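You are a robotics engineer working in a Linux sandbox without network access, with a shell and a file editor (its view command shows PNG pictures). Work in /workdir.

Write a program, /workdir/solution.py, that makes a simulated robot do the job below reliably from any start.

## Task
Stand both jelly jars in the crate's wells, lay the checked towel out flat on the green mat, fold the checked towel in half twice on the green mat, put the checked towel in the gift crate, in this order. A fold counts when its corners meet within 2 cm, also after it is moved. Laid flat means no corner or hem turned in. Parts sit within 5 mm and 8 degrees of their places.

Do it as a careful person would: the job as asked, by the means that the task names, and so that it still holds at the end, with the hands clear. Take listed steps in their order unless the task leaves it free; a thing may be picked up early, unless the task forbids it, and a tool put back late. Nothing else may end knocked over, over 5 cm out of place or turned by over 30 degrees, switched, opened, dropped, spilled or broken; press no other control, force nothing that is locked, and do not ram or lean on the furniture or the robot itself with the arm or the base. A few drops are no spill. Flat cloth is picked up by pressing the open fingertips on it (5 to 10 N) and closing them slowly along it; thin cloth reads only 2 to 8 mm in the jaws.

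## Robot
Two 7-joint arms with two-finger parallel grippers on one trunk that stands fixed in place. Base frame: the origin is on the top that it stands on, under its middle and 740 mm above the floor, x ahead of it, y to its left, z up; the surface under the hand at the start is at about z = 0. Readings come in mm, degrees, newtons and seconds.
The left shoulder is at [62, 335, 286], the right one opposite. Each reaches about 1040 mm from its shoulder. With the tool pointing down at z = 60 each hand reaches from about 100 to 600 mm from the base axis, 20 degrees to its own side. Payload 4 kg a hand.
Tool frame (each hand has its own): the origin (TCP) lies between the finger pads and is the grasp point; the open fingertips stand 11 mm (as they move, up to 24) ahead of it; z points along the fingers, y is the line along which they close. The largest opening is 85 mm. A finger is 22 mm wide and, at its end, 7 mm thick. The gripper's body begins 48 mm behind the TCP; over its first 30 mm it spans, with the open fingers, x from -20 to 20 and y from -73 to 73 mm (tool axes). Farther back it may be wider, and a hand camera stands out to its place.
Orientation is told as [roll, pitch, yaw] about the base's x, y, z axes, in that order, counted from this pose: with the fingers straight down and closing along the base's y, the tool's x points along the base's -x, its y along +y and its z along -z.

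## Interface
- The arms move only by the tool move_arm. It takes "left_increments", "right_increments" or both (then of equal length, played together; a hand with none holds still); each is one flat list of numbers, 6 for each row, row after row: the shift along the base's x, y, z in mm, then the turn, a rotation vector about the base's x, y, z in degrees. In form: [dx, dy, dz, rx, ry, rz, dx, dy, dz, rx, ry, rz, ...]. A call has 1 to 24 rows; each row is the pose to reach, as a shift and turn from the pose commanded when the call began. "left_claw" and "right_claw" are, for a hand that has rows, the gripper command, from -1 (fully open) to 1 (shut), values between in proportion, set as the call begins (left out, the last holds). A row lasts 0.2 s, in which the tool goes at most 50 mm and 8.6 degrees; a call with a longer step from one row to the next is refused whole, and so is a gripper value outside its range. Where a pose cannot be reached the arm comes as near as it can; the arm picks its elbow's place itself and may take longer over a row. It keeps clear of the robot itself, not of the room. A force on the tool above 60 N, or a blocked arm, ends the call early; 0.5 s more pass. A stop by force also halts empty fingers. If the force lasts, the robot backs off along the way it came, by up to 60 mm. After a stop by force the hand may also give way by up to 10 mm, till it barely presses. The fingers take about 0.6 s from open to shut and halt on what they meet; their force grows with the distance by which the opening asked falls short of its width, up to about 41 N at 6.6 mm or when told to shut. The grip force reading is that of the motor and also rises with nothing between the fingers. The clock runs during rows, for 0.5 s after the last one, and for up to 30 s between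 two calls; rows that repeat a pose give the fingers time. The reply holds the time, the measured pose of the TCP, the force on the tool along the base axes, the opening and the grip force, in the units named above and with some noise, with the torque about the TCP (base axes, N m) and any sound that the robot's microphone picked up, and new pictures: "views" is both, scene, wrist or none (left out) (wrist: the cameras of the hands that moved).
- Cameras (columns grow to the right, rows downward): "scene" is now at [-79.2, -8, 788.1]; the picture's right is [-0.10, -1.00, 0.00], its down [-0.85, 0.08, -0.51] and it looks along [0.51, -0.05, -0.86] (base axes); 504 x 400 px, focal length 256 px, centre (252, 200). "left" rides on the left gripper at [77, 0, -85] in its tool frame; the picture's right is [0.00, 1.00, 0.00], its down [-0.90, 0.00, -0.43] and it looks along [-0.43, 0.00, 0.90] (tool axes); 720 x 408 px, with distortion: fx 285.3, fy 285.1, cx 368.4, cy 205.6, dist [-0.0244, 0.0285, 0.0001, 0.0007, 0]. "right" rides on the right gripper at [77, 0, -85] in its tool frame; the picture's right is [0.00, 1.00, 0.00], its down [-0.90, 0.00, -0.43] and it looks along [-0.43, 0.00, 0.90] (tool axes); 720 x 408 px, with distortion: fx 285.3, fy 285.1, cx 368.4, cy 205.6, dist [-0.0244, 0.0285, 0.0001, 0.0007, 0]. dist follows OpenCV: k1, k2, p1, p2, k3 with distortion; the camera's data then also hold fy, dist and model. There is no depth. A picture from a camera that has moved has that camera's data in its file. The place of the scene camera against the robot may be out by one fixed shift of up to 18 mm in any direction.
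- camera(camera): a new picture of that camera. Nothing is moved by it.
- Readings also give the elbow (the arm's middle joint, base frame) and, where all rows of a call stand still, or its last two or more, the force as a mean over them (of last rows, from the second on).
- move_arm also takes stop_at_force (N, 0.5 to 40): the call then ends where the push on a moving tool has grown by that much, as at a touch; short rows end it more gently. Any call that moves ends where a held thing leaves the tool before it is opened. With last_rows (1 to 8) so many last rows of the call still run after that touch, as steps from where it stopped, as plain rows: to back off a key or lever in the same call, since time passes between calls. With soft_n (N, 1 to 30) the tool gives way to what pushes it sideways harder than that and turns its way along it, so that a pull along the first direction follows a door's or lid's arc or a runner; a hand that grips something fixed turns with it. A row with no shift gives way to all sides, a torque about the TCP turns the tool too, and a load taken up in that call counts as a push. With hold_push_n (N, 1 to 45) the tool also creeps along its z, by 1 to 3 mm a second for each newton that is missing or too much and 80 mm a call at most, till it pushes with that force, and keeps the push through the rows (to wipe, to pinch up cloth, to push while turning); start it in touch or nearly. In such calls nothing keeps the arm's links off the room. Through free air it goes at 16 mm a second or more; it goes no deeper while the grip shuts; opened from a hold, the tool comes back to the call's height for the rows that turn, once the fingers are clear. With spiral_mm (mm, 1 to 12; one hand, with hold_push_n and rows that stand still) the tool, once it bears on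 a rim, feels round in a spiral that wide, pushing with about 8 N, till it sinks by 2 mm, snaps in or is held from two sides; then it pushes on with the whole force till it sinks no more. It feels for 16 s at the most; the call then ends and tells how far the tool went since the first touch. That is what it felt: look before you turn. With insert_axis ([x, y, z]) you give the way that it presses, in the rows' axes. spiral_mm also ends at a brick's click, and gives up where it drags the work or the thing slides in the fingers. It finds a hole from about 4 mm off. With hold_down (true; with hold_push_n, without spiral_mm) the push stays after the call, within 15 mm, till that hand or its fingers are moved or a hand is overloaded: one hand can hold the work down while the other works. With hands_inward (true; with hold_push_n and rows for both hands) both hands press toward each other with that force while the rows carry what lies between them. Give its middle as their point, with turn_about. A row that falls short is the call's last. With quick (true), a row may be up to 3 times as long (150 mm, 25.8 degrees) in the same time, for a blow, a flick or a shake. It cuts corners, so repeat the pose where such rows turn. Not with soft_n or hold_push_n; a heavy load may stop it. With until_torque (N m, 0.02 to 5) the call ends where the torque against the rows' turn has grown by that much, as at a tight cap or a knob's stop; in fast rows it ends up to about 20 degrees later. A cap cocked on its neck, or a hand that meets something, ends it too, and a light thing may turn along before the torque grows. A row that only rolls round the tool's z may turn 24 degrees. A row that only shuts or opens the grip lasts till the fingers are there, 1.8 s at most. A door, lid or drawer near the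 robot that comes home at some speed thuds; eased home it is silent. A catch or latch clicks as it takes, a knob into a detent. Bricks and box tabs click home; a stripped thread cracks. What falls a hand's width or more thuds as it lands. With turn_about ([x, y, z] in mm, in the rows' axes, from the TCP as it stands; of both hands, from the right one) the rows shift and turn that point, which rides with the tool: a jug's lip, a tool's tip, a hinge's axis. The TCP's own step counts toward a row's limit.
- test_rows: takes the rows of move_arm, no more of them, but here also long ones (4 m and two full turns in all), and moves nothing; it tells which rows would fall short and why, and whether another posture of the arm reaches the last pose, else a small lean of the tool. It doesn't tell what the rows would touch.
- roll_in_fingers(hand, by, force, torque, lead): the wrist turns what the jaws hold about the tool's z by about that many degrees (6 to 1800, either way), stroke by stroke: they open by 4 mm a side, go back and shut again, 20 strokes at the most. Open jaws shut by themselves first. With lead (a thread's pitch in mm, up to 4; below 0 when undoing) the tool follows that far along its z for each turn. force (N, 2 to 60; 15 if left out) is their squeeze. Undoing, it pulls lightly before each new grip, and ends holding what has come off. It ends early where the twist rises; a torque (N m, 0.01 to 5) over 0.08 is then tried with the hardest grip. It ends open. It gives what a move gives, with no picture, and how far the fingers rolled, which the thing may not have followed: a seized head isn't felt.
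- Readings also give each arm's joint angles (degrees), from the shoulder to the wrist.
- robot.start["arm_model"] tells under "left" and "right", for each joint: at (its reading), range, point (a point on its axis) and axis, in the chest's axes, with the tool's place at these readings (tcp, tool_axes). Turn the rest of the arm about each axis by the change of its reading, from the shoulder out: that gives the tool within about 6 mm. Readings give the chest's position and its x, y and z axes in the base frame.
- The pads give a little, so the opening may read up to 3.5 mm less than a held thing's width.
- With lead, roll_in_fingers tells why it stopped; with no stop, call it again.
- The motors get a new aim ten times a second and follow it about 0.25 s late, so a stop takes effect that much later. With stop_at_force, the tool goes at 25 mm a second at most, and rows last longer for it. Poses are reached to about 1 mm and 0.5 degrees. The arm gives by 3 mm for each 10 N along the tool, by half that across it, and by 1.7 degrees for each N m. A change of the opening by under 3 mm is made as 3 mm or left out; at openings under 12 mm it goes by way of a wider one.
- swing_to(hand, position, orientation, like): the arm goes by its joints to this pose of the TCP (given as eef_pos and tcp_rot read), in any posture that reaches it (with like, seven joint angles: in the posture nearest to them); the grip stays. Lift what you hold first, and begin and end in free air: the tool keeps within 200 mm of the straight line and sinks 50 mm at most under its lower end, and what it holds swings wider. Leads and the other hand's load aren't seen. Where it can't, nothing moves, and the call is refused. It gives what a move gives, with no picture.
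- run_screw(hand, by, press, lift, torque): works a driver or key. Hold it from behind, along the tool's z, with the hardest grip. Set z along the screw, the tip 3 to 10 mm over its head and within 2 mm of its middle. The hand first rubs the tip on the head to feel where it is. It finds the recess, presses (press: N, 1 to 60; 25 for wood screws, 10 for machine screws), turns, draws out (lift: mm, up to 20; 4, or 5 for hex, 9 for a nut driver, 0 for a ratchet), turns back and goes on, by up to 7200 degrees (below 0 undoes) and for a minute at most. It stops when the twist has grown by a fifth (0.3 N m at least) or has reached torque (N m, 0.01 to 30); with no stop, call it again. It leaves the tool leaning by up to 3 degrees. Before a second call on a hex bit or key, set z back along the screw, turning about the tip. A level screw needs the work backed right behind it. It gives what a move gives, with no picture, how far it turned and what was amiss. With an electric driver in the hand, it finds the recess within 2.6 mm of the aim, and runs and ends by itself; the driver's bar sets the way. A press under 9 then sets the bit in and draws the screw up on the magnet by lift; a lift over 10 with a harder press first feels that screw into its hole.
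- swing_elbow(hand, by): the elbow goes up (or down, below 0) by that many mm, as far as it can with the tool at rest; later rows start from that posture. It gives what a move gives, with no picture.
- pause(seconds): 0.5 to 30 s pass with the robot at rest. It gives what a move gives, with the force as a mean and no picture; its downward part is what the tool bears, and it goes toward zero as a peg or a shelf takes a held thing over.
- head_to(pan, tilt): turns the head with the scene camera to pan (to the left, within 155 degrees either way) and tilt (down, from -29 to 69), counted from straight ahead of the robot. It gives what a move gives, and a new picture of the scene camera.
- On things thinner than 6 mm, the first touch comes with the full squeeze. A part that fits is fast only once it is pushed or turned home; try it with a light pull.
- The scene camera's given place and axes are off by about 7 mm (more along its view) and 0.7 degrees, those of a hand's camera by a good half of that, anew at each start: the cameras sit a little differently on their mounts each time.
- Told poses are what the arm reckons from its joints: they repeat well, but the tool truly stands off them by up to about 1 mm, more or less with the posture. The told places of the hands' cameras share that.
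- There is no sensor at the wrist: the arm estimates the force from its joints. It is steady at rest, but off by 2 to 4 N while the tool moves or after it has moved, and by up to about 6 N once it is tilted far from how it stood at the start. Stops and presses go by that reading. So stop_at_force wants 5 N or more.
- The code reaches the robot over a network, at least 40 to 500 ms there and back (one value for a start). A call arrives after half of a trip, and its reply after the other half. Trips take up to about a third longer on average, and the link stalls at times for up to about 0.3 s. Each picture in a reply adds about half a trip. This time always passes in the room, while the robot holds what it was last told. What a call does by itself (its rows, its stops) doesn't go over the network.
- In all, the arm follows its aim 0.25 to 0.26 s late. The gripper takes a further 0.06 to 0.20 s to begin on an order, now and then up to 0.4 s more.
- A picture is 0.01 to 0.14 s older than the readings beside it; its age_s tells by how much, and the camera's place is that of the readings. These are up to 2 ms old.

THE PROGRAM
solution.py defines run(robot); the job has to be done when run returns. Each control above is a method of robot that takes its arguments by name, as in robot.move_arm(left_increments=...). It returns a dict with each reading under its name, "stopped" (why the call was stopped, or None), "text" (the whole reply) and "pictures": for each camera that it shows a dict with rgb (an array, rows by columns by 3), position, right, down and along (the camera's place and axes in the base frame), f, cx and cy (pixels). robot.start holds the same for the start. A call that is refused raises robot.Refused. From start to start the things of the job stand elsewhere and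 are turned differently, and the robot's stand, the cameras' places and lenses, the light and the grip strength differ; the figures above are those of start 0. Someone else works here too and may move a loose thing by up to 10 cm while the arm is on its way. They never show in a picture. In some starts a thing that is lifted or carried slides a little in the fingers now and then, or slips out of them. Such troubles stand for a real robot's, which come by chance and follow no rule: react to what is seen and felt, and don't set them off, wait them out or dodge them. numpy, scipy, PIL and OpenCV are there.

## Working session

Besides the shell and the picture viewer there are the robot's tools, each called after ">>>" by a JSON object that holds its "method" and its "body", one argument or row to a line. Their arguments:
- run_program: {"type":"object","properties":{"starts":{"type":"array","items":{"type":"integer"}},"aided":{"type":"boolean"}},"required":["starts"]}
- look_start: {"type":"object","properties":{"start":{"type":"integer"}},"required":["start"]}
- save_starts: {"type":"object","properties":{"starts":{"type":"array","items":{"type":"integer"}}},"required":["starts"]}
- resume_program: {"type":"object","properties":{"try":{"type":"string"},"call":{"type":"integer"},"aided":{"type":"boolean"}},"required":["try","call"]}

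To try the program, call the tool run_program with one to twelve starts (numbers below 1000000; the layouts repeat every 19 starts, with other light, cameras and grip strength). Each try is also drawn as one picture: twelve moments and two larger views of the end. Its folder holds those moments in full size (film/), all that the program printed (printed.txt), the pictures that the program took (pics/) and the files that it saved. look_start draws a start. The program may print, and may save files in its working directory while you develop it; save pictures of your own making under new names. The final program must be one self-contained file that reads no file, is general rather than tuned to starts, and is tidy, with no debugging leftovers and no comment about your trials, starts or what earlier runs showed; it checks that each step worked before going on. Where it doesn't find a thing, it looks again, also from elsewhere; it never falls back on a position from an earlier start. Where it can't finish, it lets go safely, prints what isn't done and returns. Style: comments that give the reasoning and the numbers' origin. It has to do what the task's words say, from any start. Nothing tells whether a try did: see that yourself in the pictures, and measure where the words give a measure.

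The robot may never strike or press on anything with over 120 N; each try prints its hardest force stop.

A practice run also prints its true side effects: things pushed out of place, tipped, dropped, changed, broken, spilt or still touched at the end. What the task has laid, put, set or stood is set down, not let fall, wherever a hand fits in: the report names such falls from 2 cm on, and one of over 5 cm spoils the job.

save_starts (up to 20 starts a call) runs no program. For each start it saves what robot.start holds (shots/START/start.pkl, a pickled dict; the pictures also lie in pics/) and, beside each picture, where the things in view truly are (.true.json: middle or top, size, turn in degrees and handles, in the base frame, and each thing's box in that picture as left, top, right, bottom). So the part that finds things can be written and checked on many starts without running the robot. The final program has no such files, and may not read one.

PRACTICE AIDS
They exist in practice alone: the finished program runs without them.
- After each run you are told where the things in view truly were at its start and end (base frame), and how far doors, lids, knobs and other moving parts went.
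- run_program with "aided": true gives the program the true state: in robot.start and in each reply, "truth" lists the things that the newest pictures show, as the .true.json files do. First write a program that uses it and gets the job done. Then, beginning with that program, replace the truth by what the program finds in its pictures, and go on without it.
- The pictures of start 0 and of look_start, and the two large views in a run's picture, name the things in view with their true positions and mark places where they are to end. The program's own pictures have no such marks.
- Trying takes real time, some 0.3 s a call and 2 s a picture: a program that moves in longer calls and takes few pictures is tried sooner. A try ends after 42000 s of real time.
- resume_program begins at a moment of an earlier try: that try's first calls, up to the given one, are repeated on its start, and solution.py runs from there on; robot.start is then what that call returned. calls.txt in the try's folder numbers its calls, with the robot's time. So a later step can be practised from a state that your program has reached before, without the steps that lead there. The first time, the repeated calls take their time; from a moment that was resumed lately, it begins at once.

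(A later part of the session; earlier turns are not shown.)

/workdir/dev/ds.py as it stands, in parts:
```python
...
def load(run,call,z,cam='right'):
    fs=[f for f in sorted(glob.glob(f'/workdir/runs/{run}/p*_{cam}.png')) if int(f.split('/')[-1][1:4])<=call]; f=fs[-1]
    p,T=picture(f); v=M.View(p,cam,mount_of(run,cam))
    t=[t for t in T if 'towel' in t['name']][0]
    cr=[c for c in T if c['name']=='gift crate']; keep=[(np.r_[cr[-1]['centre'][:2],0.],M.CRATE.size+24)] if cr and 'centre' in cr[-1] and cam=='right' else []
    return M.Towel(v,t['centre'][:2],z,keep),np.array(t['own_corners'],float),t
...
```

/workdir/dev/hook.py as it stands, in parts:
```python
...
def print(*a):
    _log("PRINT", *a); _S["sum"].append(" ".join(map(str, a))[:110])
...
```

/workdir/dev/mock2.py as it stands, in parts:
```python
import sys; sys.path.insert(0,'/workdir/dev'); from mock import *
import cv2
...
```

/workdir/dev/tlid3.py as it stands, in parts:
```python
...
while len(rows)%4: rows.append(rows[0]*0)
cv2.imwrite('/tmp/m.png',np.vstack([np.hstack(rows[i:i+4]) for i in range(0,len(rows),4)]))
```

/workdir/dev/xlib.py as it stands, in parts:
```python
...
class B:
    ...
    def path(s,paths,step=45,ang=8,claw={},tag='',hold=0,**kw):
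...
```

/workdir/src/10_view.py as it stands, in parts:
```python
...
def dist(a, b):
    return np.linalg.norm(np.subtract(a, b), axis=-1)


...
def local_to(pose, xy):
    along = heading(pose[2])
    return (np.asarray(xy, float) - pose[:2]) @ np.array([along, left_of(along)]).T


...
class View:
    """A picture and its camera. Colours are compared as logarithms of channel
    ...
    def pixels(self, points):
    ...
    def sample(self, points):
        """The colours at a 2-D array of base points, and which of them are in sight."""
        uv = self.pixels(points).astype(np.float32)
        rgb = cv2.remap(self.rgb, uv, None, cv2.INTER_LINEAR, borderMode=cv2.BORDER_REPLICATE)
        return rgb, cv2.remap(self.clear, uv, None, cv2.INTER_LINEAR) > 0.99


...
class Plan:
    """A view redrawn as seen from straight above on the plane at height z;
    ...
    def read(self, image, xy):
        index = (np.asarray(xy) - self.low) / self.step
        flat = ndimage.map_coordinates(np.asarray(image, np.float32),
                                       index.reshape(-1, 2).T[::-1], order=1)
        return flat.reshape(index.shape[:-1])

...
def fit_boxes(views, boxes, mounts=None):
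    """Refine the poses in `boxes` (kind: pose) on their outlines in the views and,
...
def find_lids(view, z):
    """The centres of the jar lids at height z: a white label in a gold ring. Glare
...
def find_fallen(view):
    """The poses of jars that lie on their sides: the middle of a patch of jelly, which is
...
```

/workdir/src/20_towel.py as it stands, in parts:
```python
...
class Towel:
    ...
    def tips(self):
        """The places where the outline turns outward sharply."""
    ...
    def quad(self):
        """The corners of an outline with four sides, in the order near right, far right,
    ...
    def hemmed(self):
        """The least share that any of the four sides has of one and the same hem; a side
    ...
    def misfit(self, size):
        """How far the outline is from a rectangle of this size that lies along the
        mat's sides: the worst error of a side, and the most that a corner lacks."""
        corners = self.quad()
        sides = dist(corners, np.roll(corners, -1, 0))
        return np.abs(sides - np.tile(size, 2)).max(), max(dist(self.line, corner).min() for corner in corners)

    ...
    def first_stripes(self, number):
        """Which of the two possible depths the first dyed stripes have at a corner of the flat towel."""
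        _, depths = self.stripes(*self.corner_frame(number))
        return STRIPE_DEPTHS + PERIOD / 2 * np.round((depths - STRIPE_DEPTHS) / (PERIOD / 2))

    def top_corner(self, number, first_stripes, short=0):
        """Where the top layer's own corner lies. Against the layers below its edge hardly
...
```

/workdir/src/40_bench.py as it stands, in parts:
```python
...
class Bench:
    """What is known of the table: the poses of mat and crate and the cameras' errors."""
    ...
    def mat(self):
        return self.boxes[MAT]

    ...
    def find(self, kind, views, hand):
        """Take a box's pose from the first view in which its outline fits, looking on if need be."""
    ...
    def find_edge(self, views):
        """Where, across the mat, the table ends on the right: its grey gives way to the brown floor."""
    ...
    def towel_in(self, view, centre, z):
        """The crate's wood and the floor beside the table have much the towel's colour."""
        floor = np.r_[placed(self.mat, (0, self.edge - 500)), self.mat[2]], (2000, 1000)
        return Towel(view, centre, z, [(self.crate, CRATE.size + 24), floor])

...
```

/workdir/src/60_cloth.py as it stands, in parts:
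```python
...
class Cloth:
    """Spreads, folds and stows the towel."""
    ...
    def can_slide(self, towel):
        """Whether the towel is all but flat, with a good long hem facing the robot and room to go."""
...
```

View /workdir/runs/100_start310/film.png

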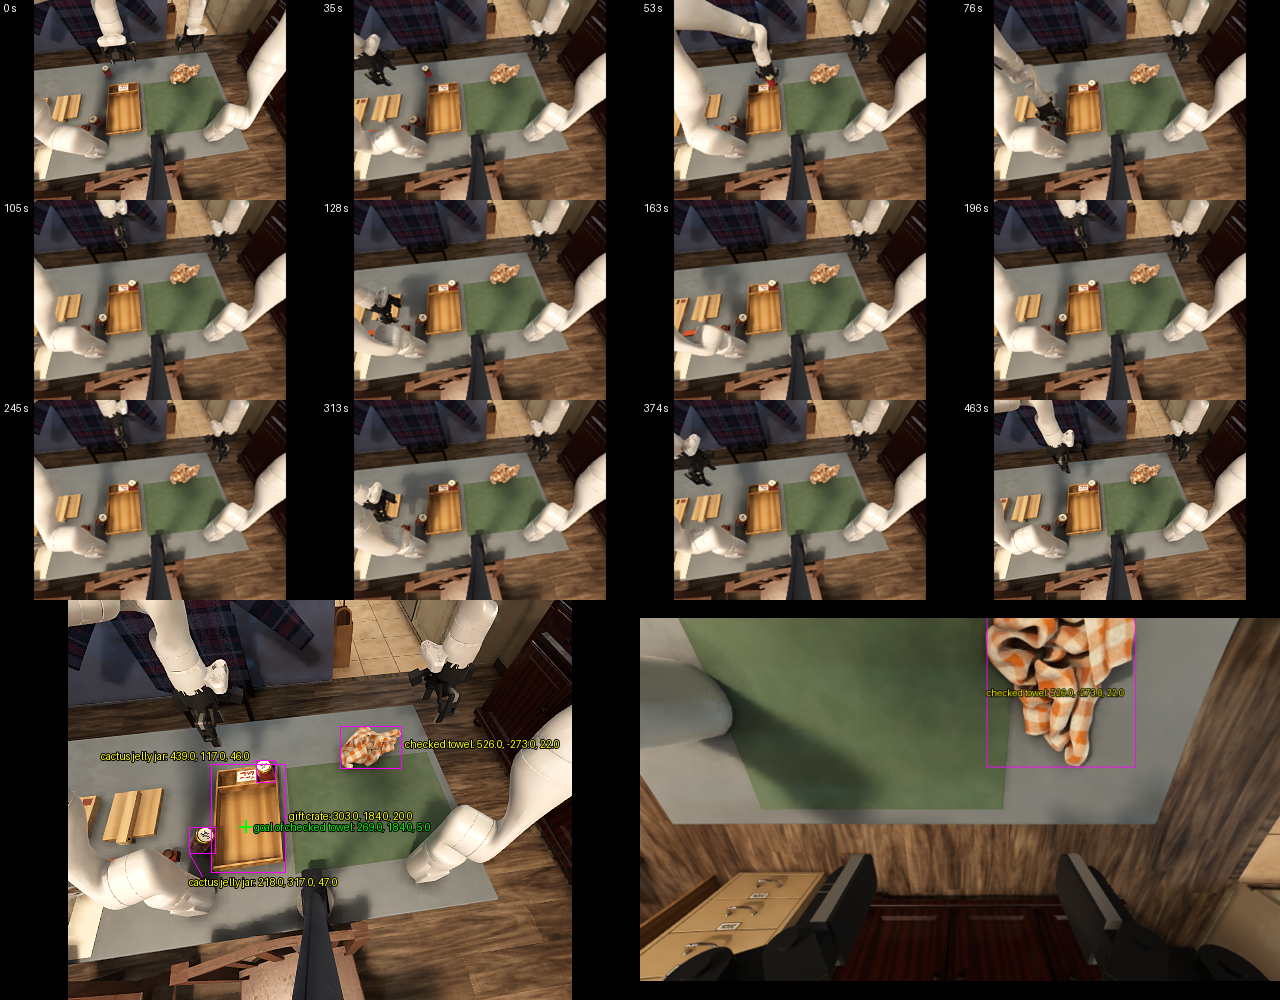

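```bash
cd /workdir; cat > dev/un.py <<'E'
"""Replay the perception on the pictures of an unaided run."""
import sys; sys.path.insert(0,'/workdir/dev')
import glob,json,cv2,numpy as np,types,os
np.set_printoptions(precision=1,suppress=True,linewidth=200)
M=types.ModuleType('m'); exec(''.join(open(f).read() for f in sorted(glob.glob('/workdir/src/*.py'))),M.__dict__)
def pic(f):
    p=json.load(open(f[:-4]+'.json')); p['rgb']=cv2.imread(f)[...,::-1]; return p
def files(run,cam): return sorted(glob.glob(f'/workdir/runs/{run}/pics/*_{cam}.png'))
def survey(run):
    b=M.Bench(None); V=[{h:M.View(pic(files(run,h)[i]),h) for h in M.HANDS} for i in (1,2)]
    b.search=lambda h: iter(())
    b.find(M.MAT,[V[0]['right'],V[0]['left']],'right'); b.find(M.CRATE,[V[0]['left'],V[0]['right']],'left')
    M.fit_boxes([*V[0].values(),*V[1].values()],b.boxes,b.mounts); b.find_edge([V[1]['right'],V[0]['right']]); return b
def view(b,f):
    cam=f[:-4].split('_')[-1]; return M.View(pic(f),cam,b.mounts[cam])
E
cat > /tmp/a.py <<'E'
import sys; sys.path.insert(0,'/workdir/dev')
from un import *
run=sys.argv[1]; b=survey(run); ims=[]
for f in files(run,'right')[3:]:
    v=view(b,f); t=b.towel_in(v,b.mat[:2]+(150,0),3.)
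    if t.area<5000 or t.cut.any(): continue
    P=M.Plan(v,(130,-520),(680,90),3.,2.4); im=P.rgb[...,::-1].astype(np.uint8).copy()
    for tip in t.tips(): cv2.circle(im,tuple(int(x) for x in (tip.point-P.low)/P.step),4,(255,0,0) if tip.quality>.7 else (0,0,0),1)
    im=np.ascontiguousarray(im.transpose(1,0,2)[::-1,::-1]); n=f.split('/')[-1][:3]
    sl=M.Cloth(b).can_slide(t)
    cv2.putText(im,f'{n} {t.area/436/297:.2f} {"S" if sl else ""}',(2,14),0,.5,(0,255,255),2); ims.append(im)
    print(n,round(t.area/436/297,2),sl,np.array(t.misfit((297,436))),M.local_to(b.mat,t.quad()).round().astype(int).tolist(),round(t.hemmed(),2),[round(x.quality,1) for x in t.tips()])
while len(ims)%7: ims.append(ims[0]*0)
cv2.imwrite('/tmp/m.png',np.vstack([np.hstack(ims[i:i+7]) for i in range(0,len(ims),7)]))
E
python3 /tmp/a.py 100_start309 | sed 's/np.float64//g'
```

```text
049 0.21 False [282.3  13.4] [[276, -208], [385, -199], [362, -47], [168, -9]] 0.12 [0.0, 0.0, 0.0, 0.0, 0.0]
072 0.38 False [154.8  60. ] [[404, -78], [518, 6], [386, 281], [184, 115]] 0.31 [(1.0), (0.5), 0.0, 0.0, 0.0, 0.0]
094 0.49 False [171.7 140.5] [[-11, -34], [276, -140], [365, 132], [8, 229]] 0.24 [(1.0), (1.0), 0.0, 0.0]
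113 0.83 False [40.   5.5] [[15, -183], [304, -187], [299, 209], [24, 219]] 0.32 [(1.0), (0.6), 0.0, 0.0]
132 0.85 False [72.8  8.4] [[2, -174], [284, -202], [322, 197], [30, 188]] 0.54 [(1.0), (1.0), (1.0), 0.0]
150 0.87 False [40.2  4.7] [[20, -187], [304, -193], [300, 206], [15, 209]] 0.75 [(1.0), (1.0), 0.0, 0.0]
168 0.87 False [46.2 12.8] [[0, -170], [279, -202], [320, 199], [28, 219]] 0.56 [(1.0), (1.0), (1.0), 0.0]
186 0.88 False [38.4  6.5] [[20, -186], [310, -191], [300, 206], [14, 213]] 0.72 [(1.0), (1.0), (1.0), 0.0]
204 0.8 False [35.7 13.9] [[21, -191], [307, -196], [316, 204], [44, 210]] 0.36 [(1.0), (1.0), (1.0), (0.6), 0.0, 0.0]
221 0.87 False [144.2  15.8] [[1, -58], [382, -58], [388, 234], [0, 236]] 0.0 [(1.0), (0.6), 0.0, 0.0]
239 0.83 False [53.7  9.5] [[31, -172], [292, -171], [322, 210], [36, 259]] 0.44 [(1.0), (0.8), 0.0, 0.0]
256 0.85 False [43.1 18.7] [[22, -215], [299, -214], [300, 218], [46, 221]] 0.64 [(1.0), (1.0), (0.8), 0.0]
273 0.9 True [80.4 13.1] [[16, -209], [232, -209], [319, 221], [21, 229]] 0.61 [(1.0), (1.0), (0.8), (0.6)]
282 0.99 False [ 5.7 13. ] [[-126, -214], [171, -207], [174, 227], [-124, 228]] 1.0 [(1.0), (1.0), (1.0), (0.7)]
299 0.97 True [ 5.1 11.9] [[17, -211], [309, -207], [312, 224], [19, 226]] 0.65 [(1.0), (1.0), (1.0), (0.8)]
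308 0.99 False [ 5.4 13.4] [[-125, -215], [175, -204], [171, 229], [-125, 226]] 1.0 [(1.0), (1.0), (1.0), (0.8)]
326 0.89 True [102.9  13.4] [[22, -212], [216, -205], [309, 226], [17, 229]] 0.55 [(1.0), (0.8), (0.8), (0.6)]
334 0.99 False [ 3.  11.7] [[-123, -208], [177, -204], [171, 229], [-124, 228]] 1.0 [(1.0), (1.0), (1.0), (0.9)]
353 0.94 False [151.1  15. ] [[-30, -75], [397, -71], [401, 214], [-31, 223]] 0.41 [(1.0), (0.8), (0.8), 0.0]
370 0.95 True [11.9 13.3] [[15, -207], [300, -212], [313, 221], [16, 229]] 0.38 [(1.0), (1.0), (1.0), (0.9)]
379 0.99 False [ 3.4 13.3] [[-125, -212], [175, -210], [173, 223], [-123, 227]] 1.0 [(1.0), (1.0), (1.0), (0.8)]
396 0.91 True [56.9  7.7] [[14, -192], [309, -209], [292, 235], [52, 246]] 0.79 [(1.0), (1.0), (1.0), 0.0]
404 0.99 False [10.  14.2] [[-125, -212], [174, -210], [164, 230], [-123, 228]] 1.0 [(1.0), (1.0), (1.0), (1.0)]
421 0.9 True [49.5  8. ] [[21, -195], [304, -209], [288, 223], [41, 243]] 0.53 [(1.0), (1.0), (1.0), (1.0)]
430 0.98 False [ 9.6 17. ] [[-123, -212], [177, -208], [168, 220], [-119, 227]] 1.0 [(1.0), (1.0), (1.0), (0.6)]
455 0.97 False [143.3  23.3] [[-53, -62], [375, -83], [390, 209], [-34, 236]] 0.93 [(1.0), (1.0), (0.5), (0.5)]
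472 0.91 False [15.1 25.9] [[14, -212], [305, -212], [313, 209], [17, 227]] 0.28 [(1.0), (0.7), (0.4), 0.0]
489 0.86 False [41.4 25.1] [[18, -215], [295, -231], [317, 204], [62, 220]] 0.6 [(1.0), (1.0), (1.0), 0.0]
505 0.93 False [ 5.6 27.7] [[19, -210], [312, -208], [315, 222], [19, 227]] 0.6 [(1.0), (0.4), 0.0, 0.0]
524 0.95 False [145.3  27.7] [[-13, -79], [400, -79], [414, 211], [-17, 217]] 0.06 [(1.0), (0.5), 0.0, 0.0]
541 0.87 False [17.4 28.1] [[16, -212], [296, -214], [302, 219], [10, 220]] 0.45 [(1.0), (0.5), 0.0, 0.0]
557 0.96 True [ 9.  22.1] [[10, -215], [298, -209], [313, 217], [12, 226]] 0.62 [(1.0), (1.0), (0.4), 0.0]
566 0.98 False [ 3.4 21.3] [[-122, -208], [174, -203], [171, 230], [-124, 228]] 1.0 [(1.0), (1.0), (1.0), (0.4)]
582 0.87 True [155.1  13.4] [[22, -192], [320, -203], [183, 238], [41, 247]] 0.79 [(1.0), (1.0), 0.0, 0.0]
591 0.99 False [10.3 17.6] [[-126, -212], [174, -213], [165, 222], [-122, 227]] 0.99 [(1.0), (1.0), (1.0), (0.5)]
607 0.85 False [216.5  14.8] [[15, -193], [318, -200], [113, 239], [32, 243]] 0.62 [(1.0), (1.0), (0.8), (0.6)]
625 0.8 False [195.    7.7] [[-31, -27], [390, -19], [399, 222], [-31, 216]] 0.15 [(1.0), 0.0, 0.0, 0.0]
641 0.9 False [28.4 27.8] [[-3, -189], [293, -206], [309, 233], [21, 218]] 0.51 [(1.0), (1.0), (0.2), 0.0]
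658 0.93 True [25.  10.6] [[30, -180], [311, -176], [301, 258], [29, 248]] 0.91 [(1.0), (1.0), (1.0), (0.8), 0.0]
666 0.99 False [ 6.7 21.1] [[-123, -213], [175, -204], [167, 231], [-124, 227]] 0.99 [(1.0), (1.0), (1.0), (0.5)]
689 0.96 True [10.6 26.1] [[10, -208], [296, -204], [307, 228], [11, 229]] 1.0 [(1.0), (1.0), (1.0), (0.6)]
697 0.99 False [ 3.5 24.5] [[-121, -213], [177, -207], [173, 230], [-121, 227]] 1.0 [(1.0), (1.0), (1.0), (0.4)]
713 0.85 False [39.7 28.3] [[54, -211], [311, -211], [317, 225], [31, 228]] 0.62 [(1.0), (1.0), (0.5), 0.0]
731 0.58 False [192.8  37.3] [[-13, -46], [345, -18], [306, 222], [-15, 203]] 0.17 [(0.1), 0.0, 0.0, 0.0, 0.0, 0.0, 0.0]
747 0.72 False [73.3 19.2] [[118, -210], [338, -169], [321, 215], [97, 231]] 0.14 [(1.0), (0.4), 0.0, 0.0]
765 0.78 False [64.6 23.1] [[56, -209], [312, -193], [291, 234], [59, 234]] 0.7 [(1.0), (0.6), 0.0, 0.0]
781 0.94 False [27.4 21.4] [[30, -230], [300, -236], [328, 195], [33, 200]] 0.93 [(1.0), (1.0), (0.5), 0.0]
798 0.81 False [56.5 18.1] [[65, -210], [317, -189], [298, 239], [57, 233]] 0.35 [(1.0), (1.0), (0.6), (0.4)]
814 0.93 False [12.5 16.9] [[13, -215], [301, -206], [307, 217], [16, 221]] 0.38 [(1.0), (1.0), (0.5), 0.0]
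```

View /tmp/m.png

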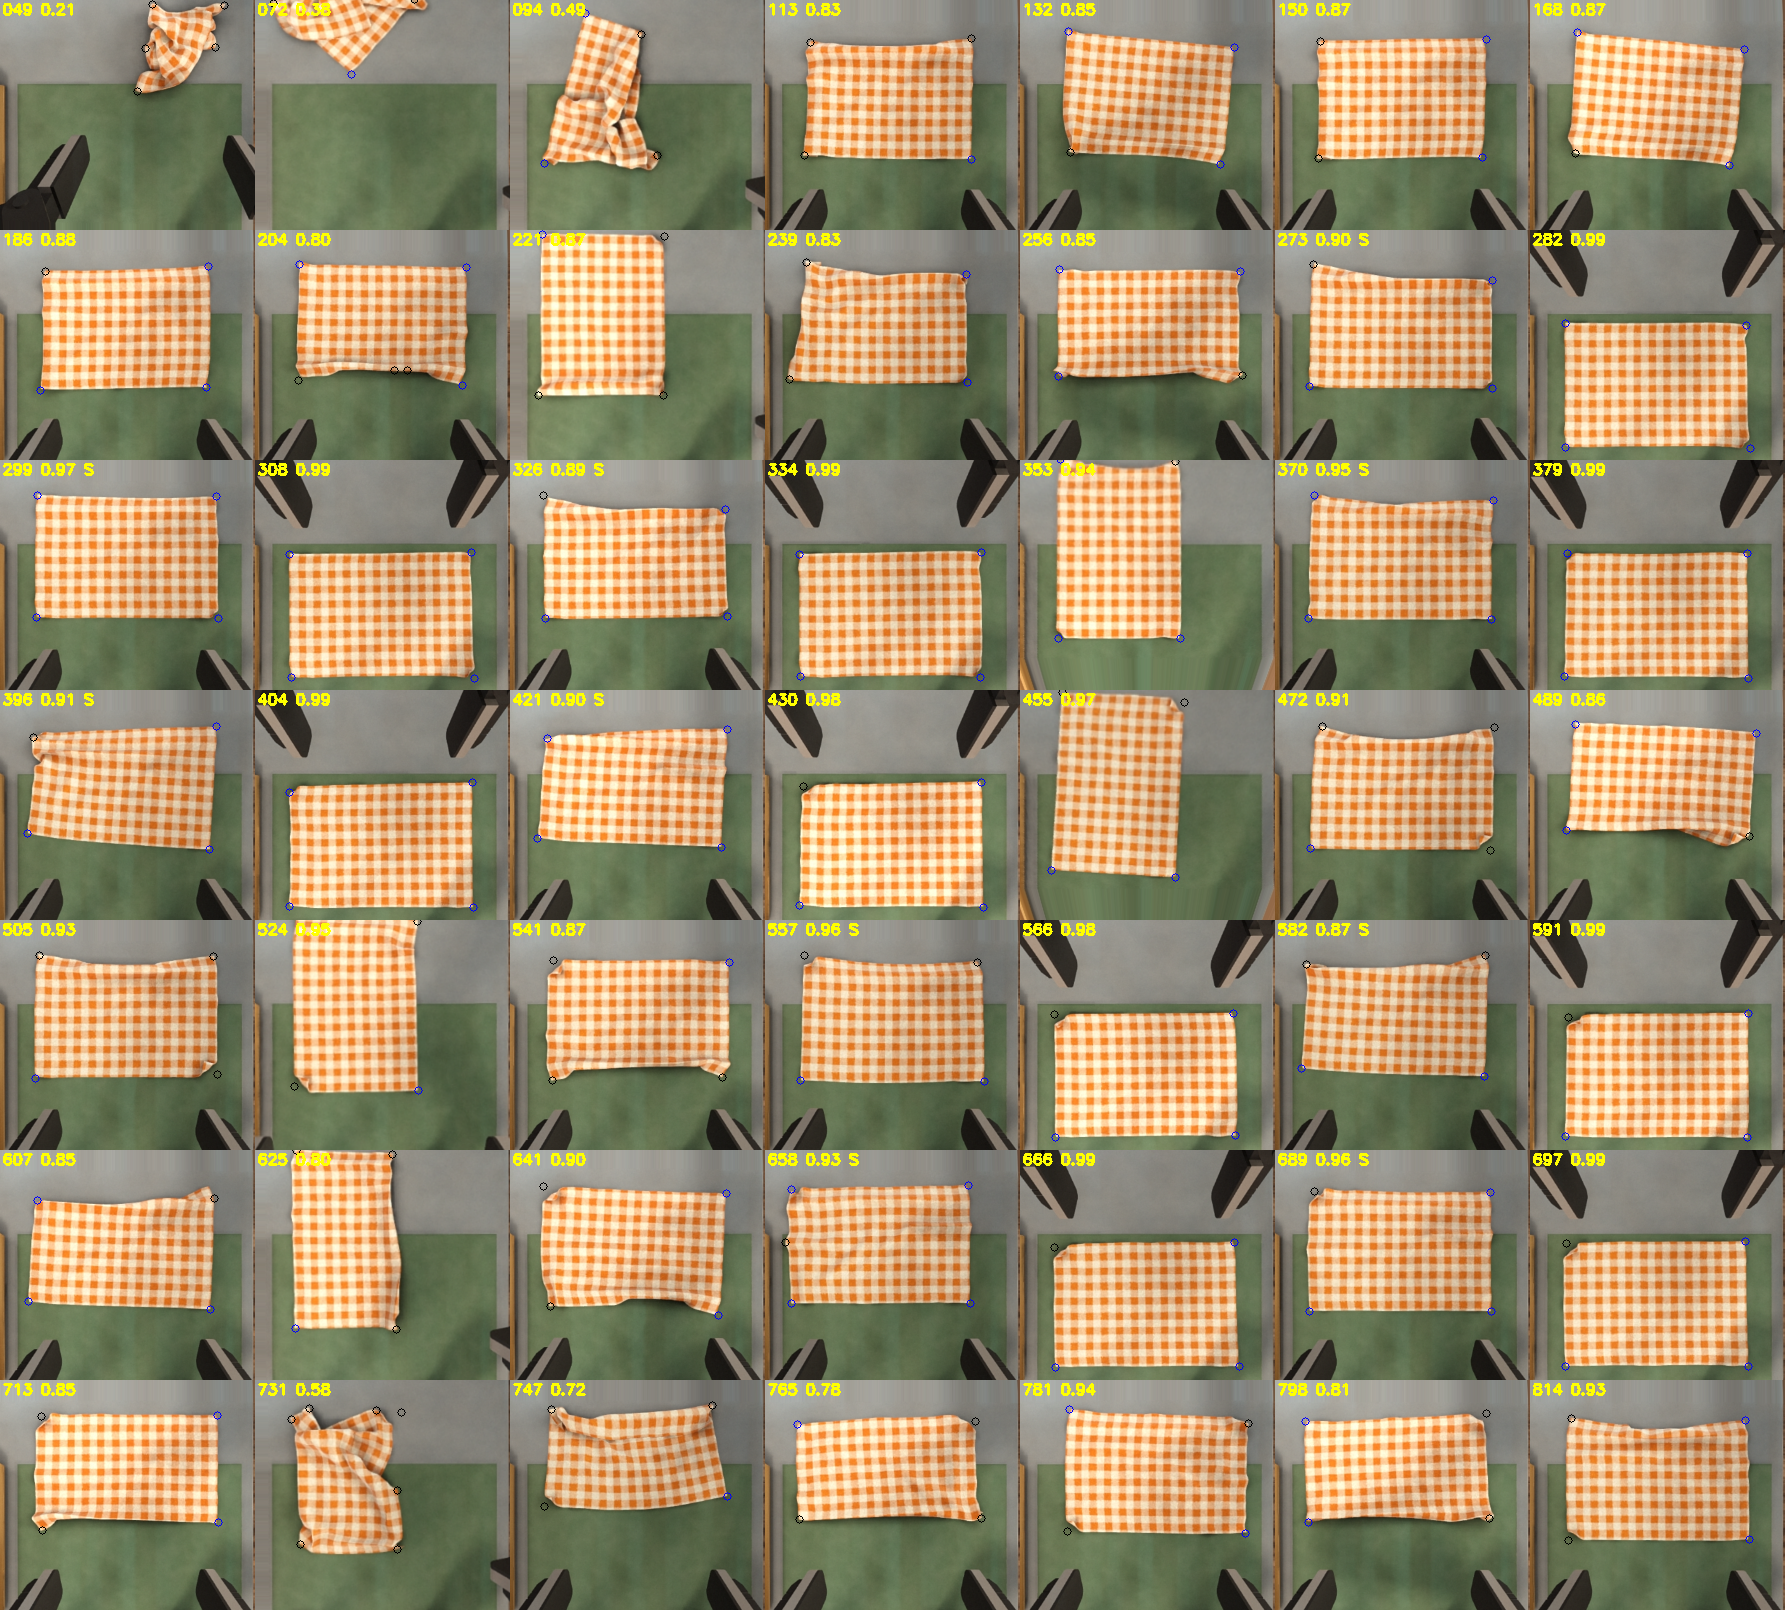

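```bash
cd /workdir; cat > /tmp/b.py <<'E'
import sys; sys.path.insert(0,'/workdir/dev')
from un import *
run='100_start309'; b=survey(run); ims=[]
for n in (221,239,256,273,282,299,308,334,379,404,430,455,505,566,697,814):
    f=f'/workdir/runs/{run}/pics/{n}_right.png'
    v=view(b,f); t=b.towel_in(v,b.mat[:2]+(150,0),3.); q=t.quad(); lack=[M.dist(t.line,c).min() for c in q]; k=int(np.argmax(lack))
    P=M.Plan(v,q[k]-60,q[k]+60,3.,.6); im=np.ascontiguousarray(P.rgb[...,::-1].astype(np.uint8).transpose(1,0,2)[::-1,::-1])
    cv2.putText(im,f'{n} {lack[k]:.0f}',(2,14),0,.5,(0,255,255),2); ims.append(im[:200,:200])
    if t.area>.98*436*297: print(n,np.array(lack),np.array([M.dist(t.line,t.top_corner(k,t.first_stripes(k))).min() for k in range(4)]))
run='100_start310'; b=survey(run); c=np.array([218,317.])
for f in files(run,'left')[3:]:
    v=view(b,f)
    if len(ims)<32 and v.sample(np.array([[[218,317,60.]]]))[1].all():
        uv=v.pixels(np.array([218,317,50.])).astype(int); im=cv2.getRectSubPix(cv2.imread(f),(130,130),tuple(map(float,uv))); im=cv2.resize(im,(200,200)); n=f.split('/')[-1][:3]
        cv2.putText(im,n,(2,14),0,.5,(0,255,255),2); ims.append(im)
        print(n,v.place,'lids',[l.round() for l in M.find_lids(v,82.)],'fallen',[p.round() for p in M.find_fallen(v)])
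while len(ims)%8: ims.append(ims[0]*0)
cv2.imwrite('/tmp/m.png',np.vstack([np.hstack(ims[i:i+8]) for i in range(0,len(ims),8)]))
E
python3 /tmp/b.py
```

```text
282 [13.   3.4  2.7  4.8] [10.8  4.   2.2  2.4]
308 [13.4  3.7  2.5  3.8] [10.1  3.4  3.4  3.1]
334 [11.7  3.2  1.9  5. ] [13.2  2.7  2.8  3.6]
379 [ 3.1  3.8 13.3  4. ] [ 2.6  1.7 12.7  3.6]
404 [ 1.7  3.9 14.2  3.8] [ 0.9  2.7 17.9  4.8]
430 [ 2.4  3.8 17.   2.9] [ 2.2  1.9 22.   5.1]
697 [ 3.6  4.5 24.5  3.3] [ 2.6  1.3 25.9  3.6]
008 [457.8 247.8 422.5] lids [array([217., 349.])] fallen []
012 [333.8 276.5 433.1] lids [array([603., 304.]), array([217., 349.])] fallen []
028 [456.7 247.9 422.4] lids [array([438., 114.]), array([217., 348.])] fallen []
030 [323.  361.4 233. ] lids [array([216., 348.])] fallen []
031 [321.7 361.  158.9] lids [array([216., 348.])] fallen [array([235., 347., 270.])]
042 [456.9 247.7 421.1] lids [array([438., 114.])] fallen []
045 [333.1 275.7 432.7] lids [] fallen []
048 [542.8 275.6 432.4] lids [] fallen [array([225., 332., 225.])]
053 [334.1  35.2 431.6] lids [array([440., 118.])] fallen []
060 [228.9 327.7 302.9] lids [] fallen []
064 [456.8 246.9 422.4] lids [array([438., 115.])] fallen []
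067 [333.8 275.2 432.5] lids [] fallen []
069 [543.5 274.7 432.2] lids [] fallen [array([226., 333., 225.])]
075 [333.9  35.5 432.1] lids [array([440., 118.])] fallen []
081 [229.5 329.5 302.2] lids [] fallen []
085 [457.4 248.  422.4] lids [array([438., 115.])] fallen []
```

View /tmp/m.png

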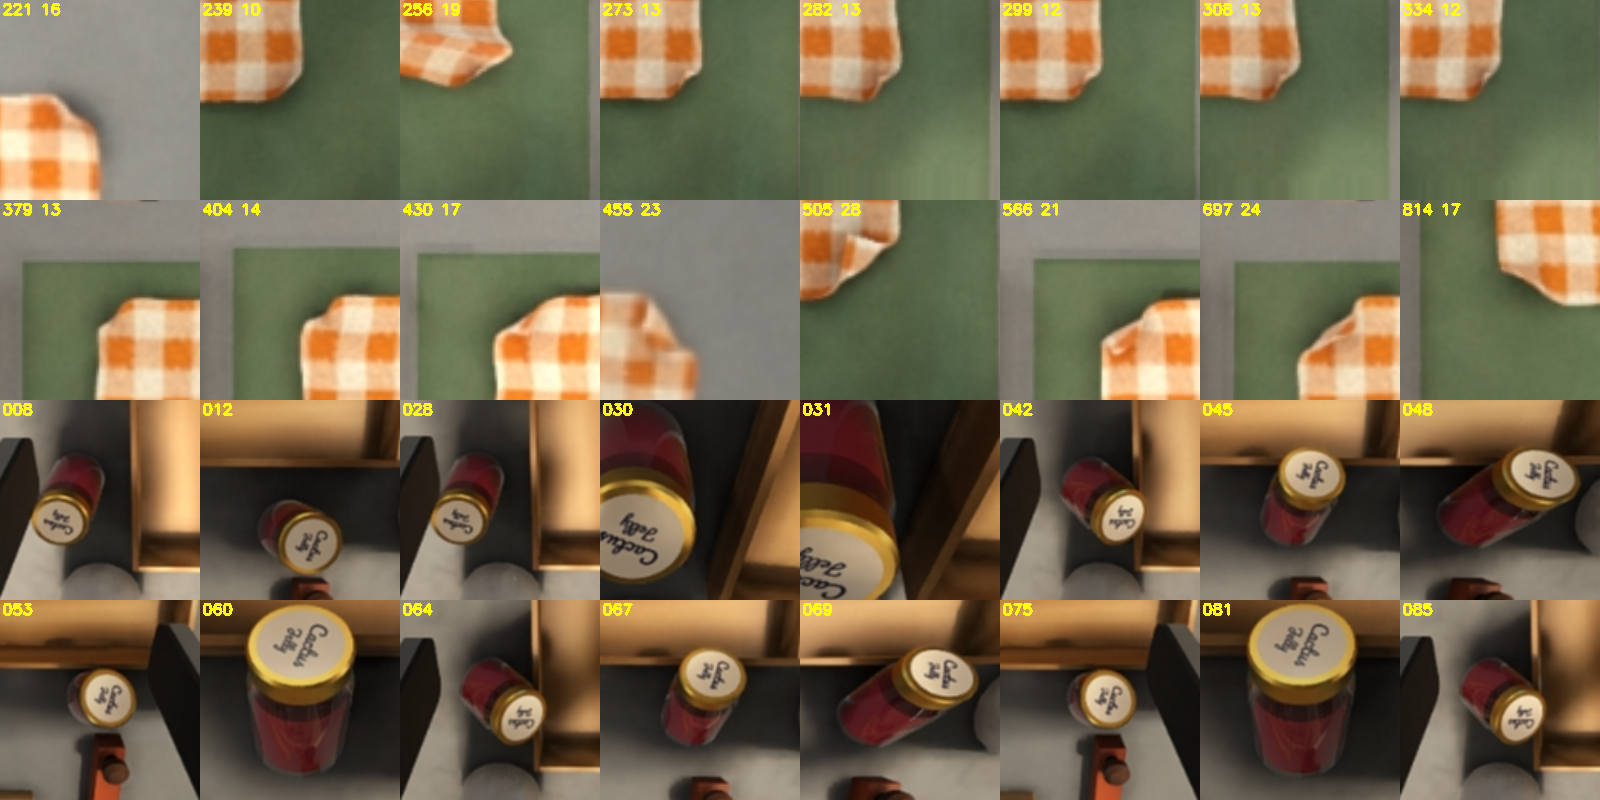

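```bash
cd /workdir; md5sum solution.py dev/clean_100.py; wc -l src/*.py; cat src/00_head.py
```

```text
d5488fdbbe72c7693ad60ec57eb56b36  solution.py
d5488fdbbe72c7693ad60ec57eb56b36  dev/clean_100.py
   108 src/00_head.py
   273 src/10_view.py
   304 src/20_towel.py
   204 src/30_arms.py
   168 src/40_bench.py
   221 src/50_jars.py
   363 src/60_cloth.py
   309 src/65_fold.py
    45 src/70_run.py
  1995 total
"""Stand two jars in the crate's wells, spread the towel on the mat, fold it twice
and lay it in the crate. Lengths are in mm, angles in degrees, all in the base frame.

Everything is found with the hand cameras, and each step is looked at before the next."""

import itertools

import cv2
import numpy as np
from scipy import ndimage
from scipy.optimize import least_squares
from scipy.spatial.transform import Rotation


class Setback(Exception):
    """A step did not come off; the message says what was seen or felt."""


class Box:
    """A kind of rectangular thing: its size, and the mix of red, green and blue in
    which it stands out from the grey table by at least twice `contrast`."""

    def __init__(self, size, height, mix, contrast):
        self.size, self.height, self.mix, self.contrast = np.array(size), height, mix, contrast


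# ---------------------------------------------------------------- the robot, from its description

HANDS = ("left", "right")
SIDE = {"left": 1, "right": -1}
SHOULDERS = {hand: np.array([62.0, 335 * SIDE[hand], 286]) for hand in HANDS}
FINGERS_DOWN = np.diag([-1.0, 1, -1])
OPEN = 85.0
FINGER = 23.0  # from the TCP to the shut fingertips
WRIST = 310.0  # from the TCP back to the wrist, by the arm model
NEAREST, FARTHEST = 272.0, 700.0  # from shoulder to wrist, within the elbow's range
CAMERA, CAMERA_TILT = np.array([77.0, 0, -85]), 25.5
WORK_AREA = ((0, -750), (800, 600))  # the corners of what the two hands reach
# Forearm, gripper body and camera as balls: x, y, z in the tool frame, and radius.
HAND_HULL = np.array([(0, 0, z, 48) for z in range(-90, -340, -40)]
                     + [(0, y, -55, 25) for y in (-42, 0, 42)] + [(75, 0, -95, 30)], float)
# Joint angles that have the elbow up and outward, far from every joint's limit.
ELBOW_OUT = {"left": [-10, 25, -45, 90, 18, 75, 55], "right": [-45, 25, -50, 90, 22, 75, 55]}
# The pixels of a hand camera that the open fingers cover.
FINGERS_IN_PICTURE = np.array([
    (232, 242), (278, 242), (278, 305), (232, 400), (505, 400), (452, 305), (452, 242), (498, 242),
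    (545, 305), (600, 322), (720, 385), (720, 408), (0, 408), (0, 385), (130, 322), (185, 305)])

# ---------------------------------------------------------------- the things, as measured

MAT = Box((390.0, 540.0), 2.0, (-0.6, 1, -0.4), 0.1)
CRATE = Box((347.0, 208.0), 40.0, (1, 0, -1), 0.3)
CRATE_FLOOR = 5.0
WELLS = np.array([(136.5, -67), (136.5, 67)])  # in the crate's own frame, like the towel's bay
BAY_MIDDLE, BAY_SIZE = np.array([-34.0, 0]), np.array([267.0, 196])

JAR_RADIUS, JAR_HEIGHT = 28.0, 82.0
LABEL_RADIUS, LID_RADIUS = 21.0, 25.5
JELLY_MIDDLE = 31.0  # above the jar's bottom

TOWEL_LONG, TOWEL_SHORT = 436.0, 297.0
PERIOD = 36.0  # of the checks: one dyed stripe and one white
HEM_PHASE = 13.7  # from a hem to the middle of a stripe: the mean of STRIPE_DEPTHS and the blur
# The checks are centred on the towel, which tells how far from each hem a stripe's middle lies.
STRIPE_DEPTHS = np.array([TOWEL_LONG, TOWEL_SHORT]) / 2 % PERIOD + PERIOD / 4
# Folded, give or take the few mm by which a crease bulges or a layer leads.
STRIP_SIZE = np.array([TOWEL_SHORT / 2 - 3, TOWEL_LONG + 3])
SQUARE_SIZE = np.array([TOWEL_SHORT / 2, TOWEL_LONG / 2 + 3])
NEAR_RIGHT, FAR_RIGHT, FAR_LEFT, NEAR_LEFT = range(4)

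# ---------------------------------------------------------------- the plan

TRAVEL = 140.0  # at this height the fingertips pass well over a jar
JAR_GRASP = JAR_HEIGHT / 2
FALLEN_GRASP = 49.0  # a lying jar is held nearer its lid, so that it swings upright by itself
JAR_SLIDE = 30.0  # room for a jar to slide down in the fingers

PRESS = 7  # N, in the middle of the 5 to 10 N that picking up cloth takes
TAUT = 7  # N, just above what the force reading drifts by
FOLD_MIDDLE = 8.0  # across the mat: the flat towel's middle, about as far from either arm's foot
CORNERS_MEET = 15  # of the 20 allowed, the rest is for the layers' thickness and the cameras' error
PATIENCE, ONE_ROUND = 1800, 500  # s: for the whole job, and for spreading, folding and stowing once

# The strip is laid here on the mat, where both wrists have room, and then drawn to the right.
STRIP = np.array([110.0, -37])
# How far cloth is to stand out over the table's edge: about a pad's length. More than 35 droops so
# far that it curls up on the rising finger, and letting go draws the square out by a few mm more.
OVERHANG, SQUARE_OVERHANG = 26.0, 22.0
NIP = 29.0  # from the square's crease to the inner finger: enough to push four layers up
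# Fingertip heights for stroking, ever lower: from just grazing four layers to bearing on them.
STROKE_HEIGHTS = (5.9, 5.3, 4.7)

# Leaning this far with this opening, the upper finger and the gripper body clear the table's edge.
SCOOP_OPENING, SCOOP_LEAN = 66.0, 52.0
# The lower fingertip's way round the drooping cloth and up the table's side: (out from the edge, z).
SCOOP = ((46, 10), (40, -26), (2.5, -36), (2.5, 4))
# An arc that is flatter than a half circle, so that it never pulls at the lower half:
# (along and up, in half spans from the middle, and the lean that keeps the jaws in line with the cloth).
PAGE_TURN = ((-0.93, 0.24, -42), (-0.58, 0.63, -24), (0, 0.78, 0), (0.45, 0.68, 16), (0.72, 0.5, 26),
             (0.92, 0.24, 34), (0.98, 0.09, 38), (1, 0, 38))
# The square is peeled off the mat without dragging: (in from the table's edge, z, lean).
PEEL = ((4, 40, -42), (50, 125, -20), (130, 195, 0), (160, 280, 0))
# Its hems brush over the crate's near wall, which turns them all one way, and it is
# laid along the bay without slack: (along the crate from its middle, z, lean).
INTO_BAY = ((-150, 280, 20), (-205, 255, 25), (-205, 214, 25), (-130, 200, 28), (-75, 165, 30),
            (-40, 115, 30), (-12, 70, 30), (30, 50, 30), (41, 22, 15))
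```

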